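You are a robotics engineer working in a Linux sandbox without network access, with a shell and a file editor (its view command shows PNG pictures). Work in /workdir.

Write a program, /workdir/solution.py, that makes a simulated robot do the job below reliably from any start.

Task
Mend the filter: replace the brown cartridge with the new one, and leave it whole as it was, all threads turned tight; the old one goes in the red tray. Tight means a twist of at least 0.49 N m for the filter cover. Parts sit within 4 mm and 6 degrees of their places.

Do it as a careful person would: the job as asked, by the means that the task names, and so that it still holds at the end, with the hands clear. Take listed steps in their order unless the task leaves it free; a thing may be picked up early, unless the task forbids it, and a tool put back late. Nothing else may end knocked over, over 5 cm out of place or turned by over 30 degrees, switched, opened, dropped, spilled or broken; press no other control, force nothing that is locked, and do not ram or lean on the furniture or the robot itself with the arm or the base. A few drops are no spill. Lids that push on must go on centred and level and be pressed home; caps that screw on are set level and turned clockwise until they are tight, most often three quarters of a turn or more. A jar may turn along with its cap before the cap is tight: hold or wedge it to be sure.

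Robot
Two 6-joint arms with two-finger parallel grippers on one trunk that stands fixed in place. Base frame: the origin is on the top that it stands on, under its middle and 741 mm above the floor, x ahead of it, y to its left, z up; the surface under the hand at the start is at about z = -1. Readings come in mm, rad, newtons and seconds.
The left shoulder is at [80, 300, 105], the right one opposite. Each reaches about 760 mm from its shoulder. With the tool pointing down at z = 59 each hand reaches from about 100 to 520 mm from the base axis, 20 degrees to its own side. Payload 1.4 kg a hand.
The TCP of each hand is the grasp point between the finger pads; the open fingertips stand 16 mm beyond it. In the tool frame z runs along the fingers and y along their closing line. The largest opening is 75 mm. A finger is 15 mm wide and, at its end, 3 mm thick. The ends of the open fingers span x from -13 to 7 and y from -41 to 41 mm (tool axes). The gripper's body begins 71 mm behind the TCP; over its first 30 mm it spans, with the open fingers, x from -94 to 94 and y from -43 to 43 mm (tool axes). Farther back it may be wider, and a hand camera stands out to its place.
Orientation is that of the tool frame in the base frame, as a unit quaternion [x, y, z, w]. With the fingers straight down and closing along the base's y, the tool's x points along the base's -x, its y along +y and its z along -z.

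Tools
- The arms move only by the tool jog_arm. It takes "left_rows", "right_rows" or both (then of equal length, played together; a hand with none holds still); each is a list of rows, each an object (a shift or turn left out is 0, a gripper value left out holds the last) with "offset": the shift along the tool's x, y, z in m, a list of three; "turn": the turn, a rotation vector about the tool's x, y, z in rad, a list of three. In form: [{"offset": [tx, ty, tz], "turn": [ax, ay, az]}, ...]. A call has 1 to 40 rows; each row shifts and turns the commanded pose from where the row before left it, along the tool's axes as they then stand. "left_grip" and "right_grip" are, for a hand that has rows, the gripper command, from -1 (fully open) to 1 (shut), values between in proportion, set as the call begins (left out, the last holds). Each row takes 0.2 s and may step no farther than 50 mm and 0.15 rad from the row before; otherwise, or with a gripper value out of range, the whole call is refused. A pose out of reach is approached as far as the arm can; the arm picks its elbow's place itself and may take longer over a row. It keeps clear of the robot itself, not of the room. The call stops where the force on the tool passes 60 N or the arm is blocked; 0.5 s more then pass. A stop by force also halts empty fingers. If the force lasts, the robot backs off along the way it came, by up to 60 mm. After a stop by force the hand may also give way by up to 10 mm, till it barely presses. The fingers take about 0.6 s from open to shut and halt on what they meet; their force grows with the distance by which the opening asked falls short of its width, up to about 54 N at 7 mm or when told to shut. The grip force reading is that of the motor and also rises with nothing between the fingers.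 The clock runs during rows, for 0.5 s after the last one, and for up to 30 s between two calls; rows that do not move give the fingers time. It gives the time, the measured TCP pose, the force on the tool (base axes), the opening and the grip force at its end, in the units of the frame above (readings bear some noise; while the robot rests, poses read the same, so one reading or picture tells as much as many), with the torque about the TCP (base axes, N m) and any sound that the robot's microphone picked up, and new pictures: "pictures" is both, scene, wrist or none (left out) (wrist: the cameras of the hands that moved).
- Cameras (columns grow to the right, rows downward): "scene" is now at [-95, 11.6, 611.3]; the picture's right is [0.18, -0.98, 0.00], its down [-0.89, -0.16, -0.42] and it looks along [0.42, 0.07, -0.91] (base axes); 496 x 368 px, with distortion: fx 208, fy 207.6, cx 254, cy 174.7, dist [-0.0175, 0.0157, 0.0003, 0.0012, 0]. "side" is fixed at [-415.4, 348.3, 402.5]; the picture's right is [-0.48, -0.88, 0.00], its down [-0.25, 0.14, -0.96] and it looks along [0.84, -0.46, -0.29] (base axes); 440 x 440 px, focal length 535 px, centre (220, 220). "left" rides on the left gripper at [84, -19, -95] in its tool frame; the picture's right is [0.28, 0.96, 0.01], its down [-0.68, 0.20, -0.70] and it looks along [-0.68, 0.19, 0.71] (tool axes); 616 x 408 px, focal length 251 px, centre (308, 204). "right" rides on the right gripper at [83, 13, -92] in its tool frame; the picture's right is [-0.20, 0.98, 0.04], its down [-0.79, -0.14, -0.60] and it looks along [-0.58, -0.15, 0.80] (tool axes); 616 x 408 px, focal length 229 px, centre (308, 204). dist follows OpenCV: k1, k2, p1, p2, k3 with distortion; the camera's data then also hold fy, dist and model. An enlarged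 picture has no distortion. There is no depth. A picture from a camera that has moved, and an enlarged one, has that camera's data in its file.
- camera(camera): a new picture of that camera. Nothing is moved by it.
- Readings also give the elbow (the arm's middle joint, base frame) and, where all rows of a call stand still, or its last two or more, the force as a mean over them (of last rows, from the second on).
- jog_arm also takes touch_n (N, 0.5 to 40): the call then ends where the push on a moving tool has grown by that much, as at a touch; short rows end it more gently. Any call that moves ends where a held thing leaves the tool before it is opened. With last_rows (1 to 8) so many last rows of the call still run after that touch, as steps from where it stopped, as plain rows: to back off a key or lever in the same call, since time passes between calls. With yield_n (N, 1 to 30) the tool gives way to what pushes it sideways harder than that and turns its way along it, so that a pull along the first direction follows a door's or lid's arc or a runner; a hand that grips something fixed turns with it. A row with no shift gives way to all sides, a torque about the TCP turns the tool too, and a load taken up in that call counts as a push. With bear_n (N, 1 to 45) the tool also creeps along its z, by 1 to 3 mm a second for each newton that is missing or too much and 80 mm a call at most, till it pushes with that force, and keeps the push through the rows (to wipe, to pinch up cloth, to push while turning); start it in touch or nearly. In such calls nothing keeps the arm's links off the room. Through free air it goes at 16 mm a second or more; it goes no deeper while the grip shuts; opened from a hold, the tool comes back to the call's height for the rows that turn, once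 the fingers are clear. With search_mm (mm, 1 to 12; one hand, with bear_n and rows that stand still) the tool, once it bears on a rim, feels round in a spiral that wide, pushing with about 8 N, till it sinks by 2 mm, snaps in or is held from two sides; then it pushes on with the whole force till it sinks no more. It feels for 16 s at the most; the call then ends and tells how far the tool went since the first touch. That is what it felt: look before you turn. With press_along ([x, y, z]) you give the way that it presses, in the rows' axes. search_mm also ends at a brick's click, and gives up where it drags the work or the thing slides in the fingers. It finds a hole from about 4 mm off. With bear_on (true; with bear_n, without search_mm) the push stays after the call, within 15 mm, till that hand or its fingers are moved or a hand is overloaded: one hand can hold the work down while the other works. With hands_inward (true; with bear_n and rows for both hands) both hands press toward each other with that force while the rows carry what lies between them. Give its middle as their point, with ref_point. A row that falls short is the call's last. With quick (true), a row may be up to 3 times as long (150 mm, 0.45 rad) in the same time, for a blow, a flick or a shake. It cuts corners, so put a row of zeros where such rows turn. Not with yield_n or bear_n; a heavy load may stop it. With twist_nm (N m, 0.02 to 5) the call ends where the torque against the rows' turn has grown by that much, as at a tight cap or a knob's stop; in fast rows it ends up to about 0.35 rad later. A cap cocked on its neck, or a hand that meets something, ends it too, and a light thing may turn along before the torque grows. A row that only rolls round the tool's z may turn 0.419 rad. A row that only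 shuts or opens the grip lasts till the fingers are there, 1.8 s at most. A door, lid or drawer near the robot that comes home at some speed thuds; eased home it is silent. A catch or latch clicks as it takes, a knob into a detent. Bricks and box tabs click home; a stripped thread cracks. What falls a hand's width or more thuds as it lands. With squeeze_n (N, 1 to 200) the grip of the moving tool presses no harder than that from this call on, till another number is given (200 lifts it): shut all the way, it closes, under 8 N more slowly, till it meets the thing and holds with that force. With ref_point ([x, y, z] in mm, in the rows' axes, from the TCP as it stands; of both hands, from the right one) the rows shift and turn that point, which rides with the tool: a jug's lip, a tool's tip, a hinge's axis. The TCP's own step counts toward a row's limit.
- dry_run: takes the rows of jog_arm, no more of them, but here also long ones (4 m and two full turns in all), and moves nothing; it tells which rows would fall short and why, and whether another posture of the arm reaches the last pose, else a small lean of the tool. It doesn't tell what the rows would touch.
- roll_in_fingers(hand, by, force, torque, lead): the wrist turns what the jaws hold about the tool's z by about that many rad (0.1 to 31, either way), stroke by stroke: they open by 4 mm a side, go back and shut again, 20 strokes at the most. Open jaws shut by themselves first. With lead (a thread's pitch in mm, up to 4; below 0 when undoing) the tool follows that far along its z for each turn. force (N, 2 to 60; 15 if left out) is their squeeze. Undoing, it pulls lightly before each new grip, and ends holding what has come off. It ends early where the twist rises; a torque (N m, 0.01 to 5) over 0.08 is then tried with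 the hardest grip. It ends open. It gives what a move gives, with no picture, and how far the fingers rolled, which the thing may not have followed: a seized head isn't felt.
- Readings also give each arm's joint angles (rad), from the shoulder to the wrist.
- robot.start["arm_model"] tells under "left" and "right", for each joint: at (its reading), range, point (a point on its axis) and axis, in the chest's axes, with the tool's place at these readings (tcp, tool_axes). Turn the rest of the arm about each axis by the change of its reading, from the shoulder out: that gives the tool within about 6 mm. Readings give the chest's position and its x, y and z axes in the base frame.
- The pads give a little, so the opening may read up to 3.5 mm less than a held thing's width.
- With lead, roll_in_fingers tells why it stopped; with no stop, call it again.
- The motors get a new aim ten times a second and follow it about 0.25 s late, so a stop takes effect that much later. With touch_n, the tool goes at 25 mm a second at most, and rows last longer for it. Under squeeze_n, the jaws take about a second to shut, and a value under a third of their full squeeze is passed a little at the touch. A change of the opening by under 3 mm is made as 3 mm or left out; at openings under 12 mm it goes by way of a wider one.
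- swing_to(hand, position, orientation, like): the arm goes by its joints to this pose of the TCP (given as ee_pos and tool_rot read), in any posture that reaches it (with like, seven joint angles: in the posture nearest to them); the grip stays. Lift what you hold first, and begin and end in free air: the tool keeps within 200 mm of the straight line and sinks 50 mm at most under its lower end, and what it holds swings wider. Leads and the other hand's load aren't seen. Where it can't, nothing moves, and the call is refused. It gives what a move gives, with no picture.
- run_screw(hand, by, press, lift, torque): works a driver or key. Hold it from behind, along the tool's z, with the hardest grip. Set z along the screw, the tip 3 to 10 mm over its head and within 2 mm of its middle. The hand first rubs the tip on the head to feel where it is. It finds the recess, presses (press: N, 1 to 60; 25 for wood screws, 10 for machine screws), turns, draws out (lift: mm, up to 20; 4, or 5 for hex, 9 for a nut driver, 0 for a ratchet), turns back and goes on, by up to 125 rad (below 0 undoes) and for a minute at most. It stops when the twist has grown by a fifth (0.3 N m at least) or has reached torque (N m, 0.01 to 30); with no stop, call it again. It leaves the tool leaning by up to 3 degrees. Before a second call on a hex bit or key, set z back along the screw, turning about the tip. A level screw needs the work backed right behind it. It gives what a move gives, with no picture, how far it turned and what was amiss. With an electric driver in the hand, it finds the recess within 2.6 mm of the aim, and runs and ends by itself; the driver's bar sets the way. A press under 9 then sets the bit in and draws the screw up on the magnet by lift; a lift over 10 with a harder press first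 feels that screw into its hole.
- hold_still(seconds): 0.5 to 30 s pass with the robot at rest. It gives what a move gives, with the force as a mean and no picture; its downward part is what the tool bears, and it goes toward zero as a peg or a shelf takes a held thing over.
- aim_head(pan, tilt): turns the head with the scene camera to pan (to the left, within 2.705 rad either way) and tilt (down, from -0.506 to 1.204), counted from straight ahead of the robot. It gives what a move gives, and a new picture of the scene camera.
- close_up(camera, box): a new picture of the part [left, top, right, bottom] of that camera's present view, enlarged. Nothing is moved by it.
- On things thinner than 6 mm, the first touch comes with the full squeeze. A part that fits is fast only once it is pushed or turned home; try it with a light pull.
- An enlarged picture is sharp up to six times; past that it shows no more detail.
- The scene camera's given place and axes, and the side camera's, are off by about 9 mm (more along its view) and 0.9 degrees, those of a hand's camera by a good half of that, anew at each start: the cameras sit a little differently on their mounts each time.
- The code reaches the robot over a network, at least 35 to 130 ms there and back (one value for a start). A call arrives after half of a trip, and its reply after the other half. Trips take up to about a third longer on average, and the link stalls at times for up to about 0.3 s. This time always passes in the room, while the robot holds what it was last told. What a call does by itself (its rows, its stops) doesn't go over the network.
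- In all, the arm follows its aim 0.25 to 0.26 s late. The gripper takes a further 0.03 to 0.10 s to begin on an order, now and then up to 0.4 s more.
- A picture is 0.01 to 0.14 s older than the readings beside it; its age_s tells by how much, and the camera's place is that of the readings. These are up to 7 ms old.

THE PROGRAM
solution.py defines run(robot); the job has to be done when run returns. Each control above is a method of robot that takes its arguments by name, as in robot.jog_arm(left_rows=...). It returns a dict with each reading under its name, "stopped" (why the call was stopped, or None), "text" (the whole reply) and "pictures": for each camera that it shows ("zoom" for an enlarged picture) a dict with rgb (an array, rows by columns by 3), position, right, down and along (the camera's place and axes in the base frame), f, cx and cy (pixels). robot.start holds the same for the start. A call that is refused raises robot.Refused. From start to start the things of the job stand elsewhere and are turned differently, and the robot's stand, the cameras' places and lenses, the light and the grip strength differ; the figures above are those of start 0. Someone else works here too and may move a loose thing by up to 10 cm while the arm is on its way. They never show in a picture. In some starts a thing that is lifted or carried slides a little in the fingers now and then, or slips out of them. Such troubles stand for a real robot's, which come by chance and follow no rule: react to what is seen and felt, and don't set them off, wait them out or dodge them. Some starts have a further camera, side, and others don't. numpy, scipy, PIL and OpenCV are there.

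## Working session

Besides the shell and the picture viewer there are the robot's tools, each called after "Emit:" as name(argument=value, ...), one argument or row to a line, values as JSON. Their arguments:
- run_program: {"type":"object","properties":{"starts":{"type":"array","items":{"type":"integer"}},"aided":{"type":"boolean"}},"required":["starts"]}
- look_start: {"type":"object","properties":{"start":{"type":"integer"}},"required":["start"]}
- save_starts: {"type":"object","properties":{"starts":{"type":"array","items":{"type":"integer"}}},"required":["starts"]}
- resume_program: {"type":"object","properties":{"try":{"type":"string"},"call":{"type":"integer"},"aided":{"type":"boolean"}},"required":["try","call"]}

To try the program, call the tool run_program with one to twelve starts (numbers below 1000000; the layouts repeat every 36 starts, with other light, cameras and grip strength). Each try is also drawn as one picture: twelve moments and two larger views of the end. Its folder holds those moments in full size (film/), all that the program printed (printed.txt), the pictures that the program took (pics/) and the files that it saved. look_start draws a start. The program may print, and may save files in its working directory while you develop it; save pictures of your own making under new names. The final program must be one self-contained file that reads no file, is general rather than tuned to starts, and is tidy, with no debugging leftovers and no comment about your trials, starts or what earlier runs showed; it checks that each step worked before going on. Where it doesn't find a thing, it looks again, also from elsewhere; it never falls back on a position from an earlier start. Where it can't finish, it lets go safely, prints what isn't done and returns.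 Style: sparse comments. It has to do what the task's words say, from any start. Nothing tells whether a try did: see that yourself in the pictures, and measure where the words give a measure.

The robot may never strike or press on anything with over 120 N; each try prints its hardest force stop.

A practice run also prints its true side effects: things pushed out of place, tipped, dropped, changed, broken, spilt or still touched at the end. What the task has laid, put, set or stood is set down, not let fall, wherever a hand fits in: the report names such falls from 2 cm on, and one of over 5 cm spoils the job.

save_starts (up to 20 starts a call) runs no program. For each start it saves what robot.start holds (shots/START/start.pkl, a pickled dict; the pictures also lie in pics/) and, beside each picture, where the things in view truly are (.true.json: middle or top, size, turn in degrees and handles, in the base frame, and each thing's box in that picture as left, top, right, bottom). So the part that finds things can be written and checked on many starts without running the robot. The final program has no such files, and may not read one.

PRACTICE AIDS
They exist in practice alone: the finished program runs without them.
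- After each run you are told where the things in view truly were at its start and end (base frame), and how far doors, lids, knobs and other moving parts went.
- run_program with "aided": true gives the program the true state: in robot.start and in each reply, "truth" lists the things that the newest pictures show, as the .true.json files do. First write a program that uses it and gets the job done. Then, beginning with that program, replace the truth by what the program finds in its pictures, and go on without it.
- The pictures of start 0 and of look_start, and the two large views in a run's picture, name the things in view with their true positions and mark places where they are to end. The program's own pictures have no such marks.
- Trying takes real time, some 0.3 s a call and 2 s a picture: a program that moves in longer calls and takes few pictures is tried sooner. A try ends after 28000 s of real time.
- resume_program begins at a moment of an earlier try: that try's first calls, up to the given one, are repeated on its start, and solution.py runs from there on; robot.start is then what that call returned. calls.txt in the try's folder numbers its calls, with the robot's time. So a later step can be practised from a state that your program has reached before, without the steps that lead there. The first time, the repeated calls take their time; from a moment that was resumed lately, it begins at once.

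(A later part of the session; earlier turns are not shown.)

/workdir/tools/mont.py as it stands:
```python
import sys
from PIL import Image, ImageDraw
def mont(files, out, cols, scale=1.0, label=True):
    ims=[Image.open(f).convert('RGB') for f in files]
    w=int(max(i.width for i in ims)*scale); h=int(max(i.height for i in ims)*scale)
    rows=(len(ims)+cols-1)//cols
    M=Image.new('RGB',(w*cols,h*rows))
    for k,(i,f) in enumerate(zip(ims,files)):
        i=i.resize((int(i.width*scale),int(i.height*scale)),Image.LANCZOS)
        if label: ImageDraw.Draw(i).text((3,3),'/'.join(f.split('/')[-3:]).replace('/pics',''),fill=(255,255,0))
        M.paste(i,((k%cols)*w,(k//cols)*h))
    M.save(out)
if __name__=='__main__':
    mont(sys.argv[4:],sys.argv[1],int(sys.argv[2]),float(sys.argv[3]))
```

View /workdir/tmp/a.png

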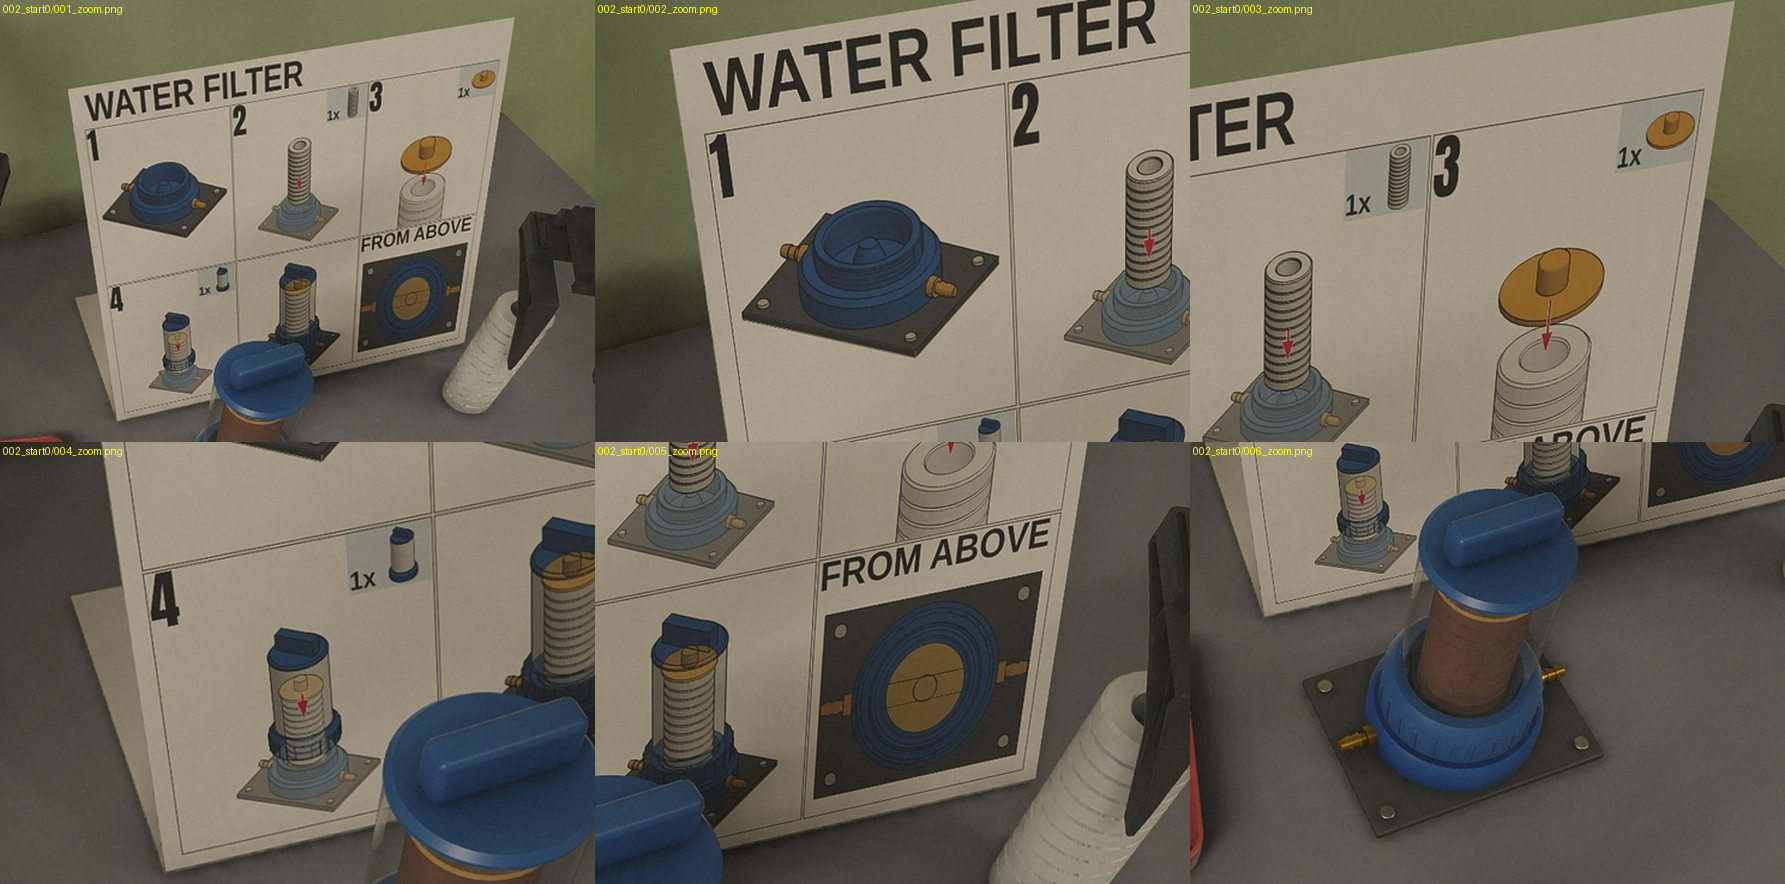

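View /workdir/tmp/b.png

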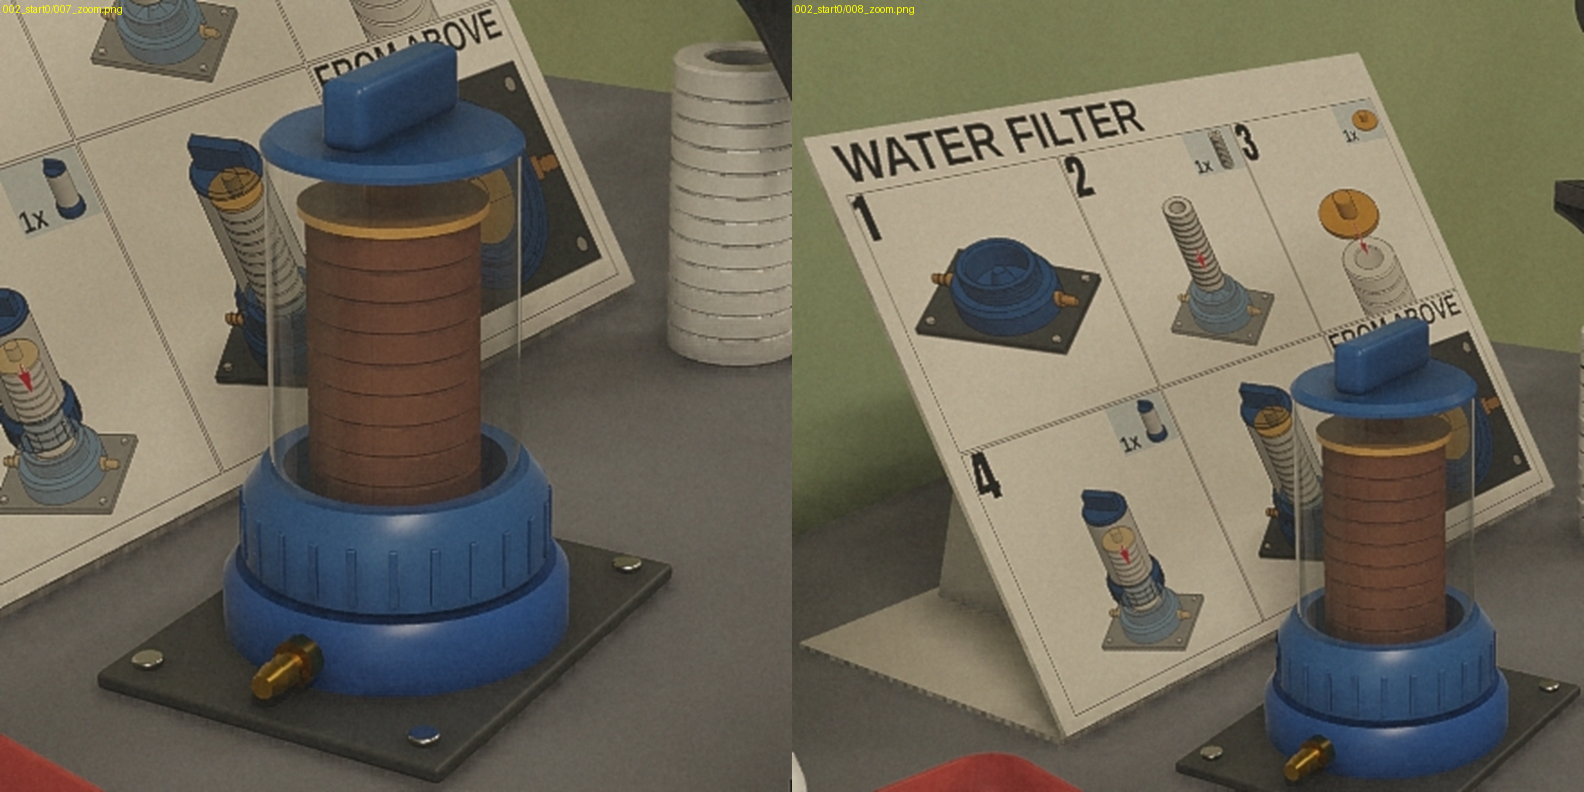

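```bash
cd /workdir; python3 tools/mont.py tmp/a.png 4 1.0 $(for i in 1 2 3 4 5 6 7 8 9 10 11 12; do echo shots/$i/pics/000_scene.png; done); cat > tools/truth.py <<'EOF'
import json,glob,pickle,sys
for i in sorted(int(p.split('/')[1]) for p in glob.glob('shots/*')):
    T={}
    for f in glob.glob(f'shots/{i}/pics/*.true.json'):
        for t in json.load(open(f))['things']: T[t['name']]=t
    s=pickle.load(open(f'shots/{i}/start.pkl','rb'))
    print(i, list(s['pictures']), s['left_ee_pos'], s['right_ee_pos'], s['head pan, tilt'], s['pictures']['scene']['position'])
    for n,t in sorted(T.items()):
        if n=='scrap': continue
        print('    ',n,t.get('centre'),t['size'],t['yaw'],t.get('tilt'),t.get('foot_top_z'))
EOF
python3 tools/truth.py
```

```text
0 ['scene', 'right', 'left', 'side'] [400.4, 292.1, 130.8] [401.1, -292.2, 135.7] [0.176, 1.136] [-95.   11.6 611.3]
     brown cartridge [306.0, -27.0, 81.0] [55.0, 55.0, 125.0] -58.0 0 [19.0, 144.0]
     cartridge [473.0, -272.0, 61.0] [55.0, 55.0, 125.0] -99.0 0 [-1.0, 124.0]
     filter cover [306.0, -27.0, 110.0] [99.0, 99.0, 162.0] -58.0 0 [29.0, 191.0]
     leaflet [542.0, -39.0, 132.0] [420.0, 193.0, 265.0] -64.0 0 [-1.0, 264.0]
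     red tray [215.0, 205.0, 16.0] [160.0, 160.0, 35.0] -73.0 0 [-1.0, 34.0]
     yellow guide plug [306.0, -27.0, 147.0] [60.0, 60.0, 27.0] -58.0 0 [134.0, 161.0]
1 ['scene', 'right', 'left', 'side'] [398.8, 291.8, 106.7] [399.5, -292.3, 121.7] [0.387, 1.073] [-94.3  26.8 615.5]
     brown cartridge [334.0, 109.0, 80.0] [55.0, 55.0, 125.0] -88.0 0 [17.0, 142.0]
     cartridge [175.0, -46.0, 60.0] [55.0, 55.0, 125.0] -39.0 0 [-3.0, 122.0]
     filter cover [334.0, 109.0, 109.0] [99.0, 99.0, 162.0] -88.0 0 [28.0, 190.0]
     leaflet [628.0, 240.0, 130.0] [420.0, 193.0, 265.0] -90.0 0 [-3.0, 263.0]
     red tray [252.0, 315.0, 15.0] [160.0, 160.0, 35.0] -109.0 0 [-3.0, 32.0]
     yellow guide plug [334.0, 109.0, 146.0] [60.0, 60.0, 27.0] -88.0 0 [132.0, 159.0]
2 ['scene', 'right', 'left', 'side'] [399.3, 292.8, 126.6] [312.1, -294.0, 132.8] [0.051, 0.883] [-75.5   4.3 630.5]
     brown cartridge [353.0, 6.0, 76.0] [55.0, 55.0, 125.0] -86.0 0 [13.0, 138.0]
     cartridge [387.0, -233.0, 56.0] [55.0, 55.0, 125.0] 43.0 0 [-7.0, 118.0]
     filter cover [353.0, 6.0, 105.0] [99.0, 99.0, 162.0] -86.0 0 [24.0, 186.0]
     leaflet [582.0, -39.0, 126.0] [420.0, 193.0, 265.0] -90.0 0 [-7.0, 259.0]
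     red tray [397.0, 287.0, 11.0] [160.0, 160.0, 35.0] -113.0 0 [-7.0, 28.0]
     yellow guide plug [353.0, 6.0, 142.0] [60.0, 60.0, 27.0] -86.0 0 [128.0, 155.0]
3 ['scene', 'right', 'left', 'side'] [398.0, 292.4, 117.1] [307.1, -293.0, 124.6] [-0.161, 1.007] [-84.9 -12.2 620.6]
     brown cartridge [285.0, -56.0, 75.0] [55.0, 55.0, 125.0] -99.0 0 [13.0, 138.0]
     cartridge [253.0, -282.0, 55.0] [55.0, 55.0, 125.0] -140.0 0 [-7.0, 118.0]
     filter cover [285.0, -56.0, 104.0] [99.0, 99.0, 162.0] -99.0 0 [23.0, 185.0]
     leaflet [498.0, -104.0, 125.0] [420.0, 193.0, 265.0] -103.0 0 [-7.0, 258.0]
     red tray [287.0, 156.0, 10.0] [160.0, 160.0, 35.0] -66.0 0 [-7.0, 28.0]
     yellow guide plug [285.0, -56.0, 141.0] [60.0, 60.0, 27.0] -99.0 0 [128.0, 155.0]
4 ['scene', 'right', 'left', 'side'] [399.6, 292.0, 119.4] [398.9, -292.0, 125.6] [-0.147, 0.92] [-78.7 -12.  627.3]
     brown cartridge [348.0, -48.0, 78.0] [55.0, 55.0, 125.0] -98.0 0 [16.0, 141.0]
     cartridge [312.0, -192.0, 58.0] [55.0, 55.0, 125.0] 48.0 0 [-4.0, 121.0]
     filter cover [348.0, -48.0, 107.0] [99.0, 99.0, 162.0] -98.0 0 [26.0, 188.0]
     leaflet [526.0, -105.0, 128.0] [420.0, 193.0, 265.0] -97.0 0 [-4.0, 261.0]
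     red tray [199.0, 157.0, 13.0] [160.0, 160.0, 35.0] -115.0 0 [-4.0, 31.0]
     yellow guide plug [348.0, -48.0, 144.0] [60.0, 60.0, 27.0] -98.0 0 [131.0, 158.0]
5 ['scene', 'right', 'left', 'side'] [398.2, 292.2, 114.4] [399.1, -293.1, 121.9] [0.199, 0.946] [-81.2  15.9 625.3]
     brown cartridge [284.0, -46.0, 78.0] [55.0, 55.0, 125.0] -93.0 0 [15.0, 140.0]
     cartridge [233.0, -190.0, 58.0] [55.0, 55.0, 125.0] -19.0 0 [-5.0, 120.0]
     filter cover [284.0, -46.0, 107.0] [99.0, 99.0, 162.0] -93.0 0 [26.0, 188.0]
     leaflet [509.0, -119.0, 128.0] [420.0, 193.0, 265.0] -79.0 0 [-5.0, 261.0]
     red tray [258.0, 225.0, 13.0] [160.0, 160.0, 35.0] -85.0 0 [-5.0, 30.0]
     yellow guide plug [284.0, -46.0, 144.0] [60.0, 60.0, 27.0] -93.0 0 [130.0, 157.0]
6 ['scene', 'right', 'left', 'side'] [399.0, 291.7, 119.9] [399.4, -292.3, 125.5] [-0.054, 0.949] [-79.9  -4.4 625. ]
     brown cartridge [311.0, -122.0, 76.0] [55.0, 55.0, 125.0] -101.0 0 [13.0, 138.0]
     cartridge [360.0, -263.0, 56.0] [55.0, 55.0, 125.0] 161.0 0 [-7.0, 118.0]
     filter cover [311.0, -122.0, 105.0] [99.0, 99.0, 162.0] -101.0 0 [24.0, 186.0]
     leaflet [589.0, -201.0, 126.0] [420.0, 193.0, 265.0] -105.0 0 [-7.0, 259.0]
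     red tray [341.0, 101.0, 11.0] [160.0, 160.0, 35.0] -130.0 0 [-7.0, 28.0]
     yellow guide plug [311.0, -122.0, 142.0] [60.0, 60.0, 27.0] -101.0 0 [128.0, 155.0]
7 ['scene', 'right', 'left', 'side'] [399.2, 291.7, 106.9] [398.8, -292.9, 125.5] [0.4, 0.988] [-88.6  30.1 622. ]
     brown cartridge [346.0, -65.0, 79.0] [55.0, 55.0, 125.0] -96.0 0 [16.0, 141.0]
     cartridge [162.0, -99.0, 59.0] [55.0, 55.0, 125.0] -9.0 0 [-4.0, 121.0]
     filter cover [346.0, -65.0, 107.0] [99.0, 99.0, 162.0] -96.0 0 [26.0, 188.0]
     leaflet [605.0, -31.0, 129.0] [420.0, 193.0, 265.0] -91.0 0 [-4.0, 261.0]
     red tray [231.0, 166.0, 14.0] [160.0, 160.0, 35.0] -101.0 0 [-4.0, 31.0]
     yellow guide plug [346.0, -65.0, 145.0] [60.0, 60.0, 27.0] -96.0 0 [131.0, 158.0]
8 ['scene', 'right', 'left', 'side'] [400.3, 292.1, 115.4] [399.4, -293.1, 122.2] [-0.155, 1.068] [-89.4 -11.1 616. ]
     brown cartridge [338.0, 7.0, 73.0] [55.0, 55.0, 125.0] -90.0 0 [10.0, 135.0]
     cartridge [140.0, -164.0, 53.0] [55.0, 55.0, 125.0] -89.0 0 [-10.0, 115.0]
     filter cover [338.0, 7.0, 102.0] [99.0, 99.0, 162.0] -90.0 0 [21.0, 183.0]
     leaflet [606.0, -70.0, 123.0] [420.0, 193.0, 265.0] -105.0 0 [-10.0, 256.0]
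     red tray [355.0, 210.0, 8.0] [160.0, 160.0, 35.0] -91.0 0 [-10.0, 25.0]
     yellow guide plug [338.0, 7.0, 139.0] [60.0, 60.0, 27.0] -90.0 0 [125.0, 152.0]
9 ['scene', 'right', 'left', 'side'] [398.3, 291.3, 116.2] [399.8, -293.0, 122.5] [-0.093, 0.885] [-75.9  -7.7 630.3]
     brown cartridge [369.0, -95.0, 79.0] [55.0, 55.0, 125.0] -86.0 0 [16.0, 141.0]
     cartridge [380.0, -217.0, 59.0] [55.0, 55.0, 125.0] -157.0 0 [-4.0, 121.0]
     filter cover [369.0, -95.0, 107.0] [99.0, 99.0, 162.0] -86.0 0 [26.0, 188.0]
     leaflet [550.0, -60.0, 129.0] [420.0, 193.0, 265.0] -85.0 0 [-4.0, 261.0]
     red tray [289.0, 185.0, 14.0] [160.0, 160.0, 35.0] -71.0 0 [-4.0, 31.0]
     yellow guide plug [369.0, -95.0, 145.0] [60.0, 60.0, 27.0] -86.0 0 [131.0, 158.0]
10 ['scene', 'right', 'left', 'side'] [398.1, 292.0, 117.0] [398.4, -292.8, 123.8] [0.052, 0.956] [-80.5   4.2 624.4]
     brown cartridge [339.0, -43.0, 75.0] [55.0, 55.0, 125.0] -99.0 0 [13.0, 138.0]
     cartridge [234.0, -201.0, 55.0] [55.0, 55.0, 125.0] 98.0 0 [-7.0, 118.0]
     filter cover [339.0, -43.0, 104.0] [99.0, 99.0, 162.0] -99.0 0 [23.0, 185.0]
     leaflet [590.0, -169.0, 125.0] [420.0, 193.0, 265.0] -116.0 0 [-7.0, 258.0]
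     red tray [345.0, 238.0, 10.0] [160.0, 160.0, 35.0] -97.0 0 [-7.0, 28.0]
     yellow guide plug [339.0, -43.0, 141.0] [60.0, 60.0, 27.0] -99.0 0 [128.0, 155.0]
11 ['scene', 'right', 'left', 'side'] [399.4, 292.3, 114.4] [399.7, -291.6, 122.0] [-0.351, 0.983] [-87.  -26.8 622.3]
     brown cartridge [383.0, -165.0, 82.0] [55.0, 55.0, 125.0] -81.0 0 [19.0, 144.0]
     cartridge [238.0, -348.0, 62.0] [55.0, 55.0, 125.0] 139.0 0 [-1.0, 124.0]
     filter cover [383.0, -165.0, 111.0] [99.0, 99.0, 162.0] -81.0 0 [30.0, 192.0]
     leaflet [556.0, -89.0, 132.0] [420.0, 193.0, 265.0] -83.0 0 [-1.0, 265.0]
     red tray [213.0, 103.0, 17.0] [160.0, 160.0, 35.0] -73.0 0 [-1.0, 34.0]
     yellow guide plug [383.0, -165.0, 148.0] [60.0, 60.0, 27.0] -81.0 0 [134.0, 161.0]
12 ['scene', 'right', 'left', 'side'] [397.5, 293.0, 119.1] [400.2, -292.2, 125.3] [0.051, 1.005] [-83.9   3.8 620.6]
     brown cartridge [324.0, -34.0, 78.0] [55.0, 55.0, 125.0] -100.0 0 [16.0, 141.0]
     cartridge [371.0, -235.0, 58.0] [55.0, 55.0, 125.0] 153.0 0 [-4.0, 121.0]
     filter cover [324.0, -34.0, 107.0] [99.0, 99.0, 162.0] -100.0 0 [26.0, 188.0]
     leaflet [556.0, -132.0, 128.0] [420.0, 193.0, 265.0] -99.0 0 [-4.0, 261.0]
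     red tray [227.0, 180.0, 13.0] [160.0, 160.0, 35.0] -59.0 0 [-4.0, 31.0]
     yellow guide plug [324.0, -34.0, 144.0] [60.0, 60.0, 27.0] -100.0 0 [131.0, 158.0]
13 ['scene', 'right', 'left', 'side'] [395.3, 292.5, 110.1] [398.9, -291.4, 122.8] [0.166, 1.019] [-85.9  12.4 619.6]
     brown cartridge [322.0, -57.0, 77.0] [55.0, 55.0, 125.0] -96.0 0 [15.0, 140.0]
     cartridge [226.0, -68.0, 57.0] [55.0, 55.0, 125.0] -49.0 0 [-5.0, 120.0]
     filter cover [322.0, -57.0, 106.0] [99.0, 99.0, 162.0] -96.0 0 [25.0, 187.0]
     leaflet [614.0, -85.0, 127.0] [420.0, 193.0, 265.0] -100.0 0 [-5.0, 260.0]
     red tray [244.0, 232.0, 12.0] [160.0, 160.0, 35.0] -122.0 0 [-5.0, 30.0]
     yellow guide plug [322.0, -57.0, 143.0] [60.0, 60.0, 27.0] -96.0 0 [130.0, 157.0]
15 ['scene', 'right', 'left', 'side'] [399.3, 291.7, 125.5] [399.1, -292.4, 113.5] [-0.148, 1.129] [-94.2  -9.8 611.8]
     brown cartridge [318.0, -78.0, 74.0] [55.0, 55.0, 125.0] -100.0 0 [11.0, 136.0]
     cartridge [128.0, -215.0, 54.0] [55.0, 55.0, 125.0] 88.0 0 [-9.0, 116.0]
     filter cover [318.0, -78.0, 102.0] [99.0, 99.0, 162.0] -100.0 0 [21.0, 183.0]
     leaflet [571.0, -43.0, 124.0] [420.0, 193.0, 265.0] -92.0 0 [-9.0, 256.0]
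     red tray [233.0, 104.0, 9.0] [160.0, 160.0, 35.0] -121.0 0 [-9.0, 26.0]
     yellow guide plug [318.0, -78.0, 140.0] [60.0, 60.0, 27.0] -100.0 0 [126.0, 153.0]
16 ['scene', 'right', 'left', 'side'] [399.6, 291.4, 115.6] [398.2, -291.7, 122.4] [0.012, 0.941] [-79.3   0.9 625.7]
     brown cartridge [302.0, -73.0, 81.0] [55.0, 55.0, 125.0] -104.0 0 [19.0, 144.0]
     cartridge [292.0, -188.0, 61.0] [55.0, 55.0, 125.0] 144.0 0 [-1.0, 124.0]
     filter cover [302.0, -73.0, 110.0] [99.0, 99.0, 162.0] -104.0 0 [29.0, 191.0]
     leaflet [581.0, -50.0, 131.0] [420.0, 193.0, 265.0] -106.0 0 [-1.0, 264.0]
     red tray [267.0, 138.0, 16.0] [160.0, 160.0, 35.0] -119.0 0 [-1.0, 34.0]
     yellow guide plug [302.0, -73.0, 147.0] [60.0, 60.0, 27.0] -104.0 0 [134.0, 161.0]
17 ['scene', 'right', 'left', 'side'] [399.4, 292.6, 116.5] [398.5, -293.2, 122.1] [0.466, 0.887] [-84.7  37.9 630.2]
     brown cartridge [370.0, 84.0, 75.0] [55.0, 55.0, 125.0] -90.0 0 [13.0, 138.0]
     cartridge [321.0, -106.0, 55.0] [55.0, 55.0, 125.0] 44.0 0 [-7.0, 118.0]
     filter cover [370.0, 84.0, 104.0] [99.0, 99.0, 162.0] -90.0 0 [23.0, 185.0]
     leaflet [595.0, 165.0, 125.0] [420.0, 193.0, 265.0] -91.0 0 [-7.0, 258.0]
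     red tray [331.0, 338.0, 10.0] [160.0, 160.0, 35.0] -89.0 0 [-7.0, 28.0]
     yellow guide plug [370.0, 84.0, 141.0] [60.0, 60.0, 27.0] -90.0 0 [128.0, 155.0]
18 ['scene', 'right', 'left', 'side'] [395.3, 291.8, 118.4] [400.1, -292.0, 121.9] [0.433, 0.881] [-83.2  35.6 630.6]
     brown cartridge [364.0, 59.0, 82.0] [55.0, 55.0, 125.0] -95.0 0 [19.0, 144.0]
     cartridge [250.0, -77.0, 62.0] [55.0, 55.0, 125.0] -157.0 0 [-1.0, 124.0]
     filter cover [364.0, 59.0, 111.0] [99.0, 99.0, 162.0] -95.0 0 [30.0, 192.0]
     leaflet [638.0, 133.0, 132.0] [420.0, 193.0, 265.0] -103.0 0 [-1.0, 265.0]
     red tray [259.0, 297.0, 17.0] [160.0, 160.0, 35.0] -56.0 0 [-1.0, 34.0]
     yellow guide plug [364.0, 59.0, 148.0] [60.0, 60.0, 27.0] -95.0 0 [134.0, 161.0]
19 ['scene', 'right', 'left', 'side'] [399.9, 291.3, 124.9] [307.6, -292.7, 127.5] [-0.122, 1.005] [-84.4  -9.3 620.7]
     brown cartridge [251.0, -56.0, 78.0] [55.0, 55.0, 125.0] -124.0 0 [15.0, 140.0]
     cartridge [147.0, -194.0, 58.0] [55.0, 55.0, 125.0] 176.0 0 [-5.0, 120.0]
     filter cover [251.0, -56.0, 107.0] [99.0, 99.0, 162.0] -124.0 0 [26.0, 188.0]
     leaflet [514.0, -127.0, 128.0] [420.0, 193.0, 265.0] -122.0 0 [-5.0, 261.0]
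     red tray [358.0, 212.0, 13.0] [160.0, 160.0, 35.0] -170.0 0 [-5.0, 30.0]
     yellow guide plug [251.0, -56.0, 144.0] [60.0, 60.0, 27.0] -124.0 0 [130.0, 157.0]
```

View /workdir/tmp/a.png

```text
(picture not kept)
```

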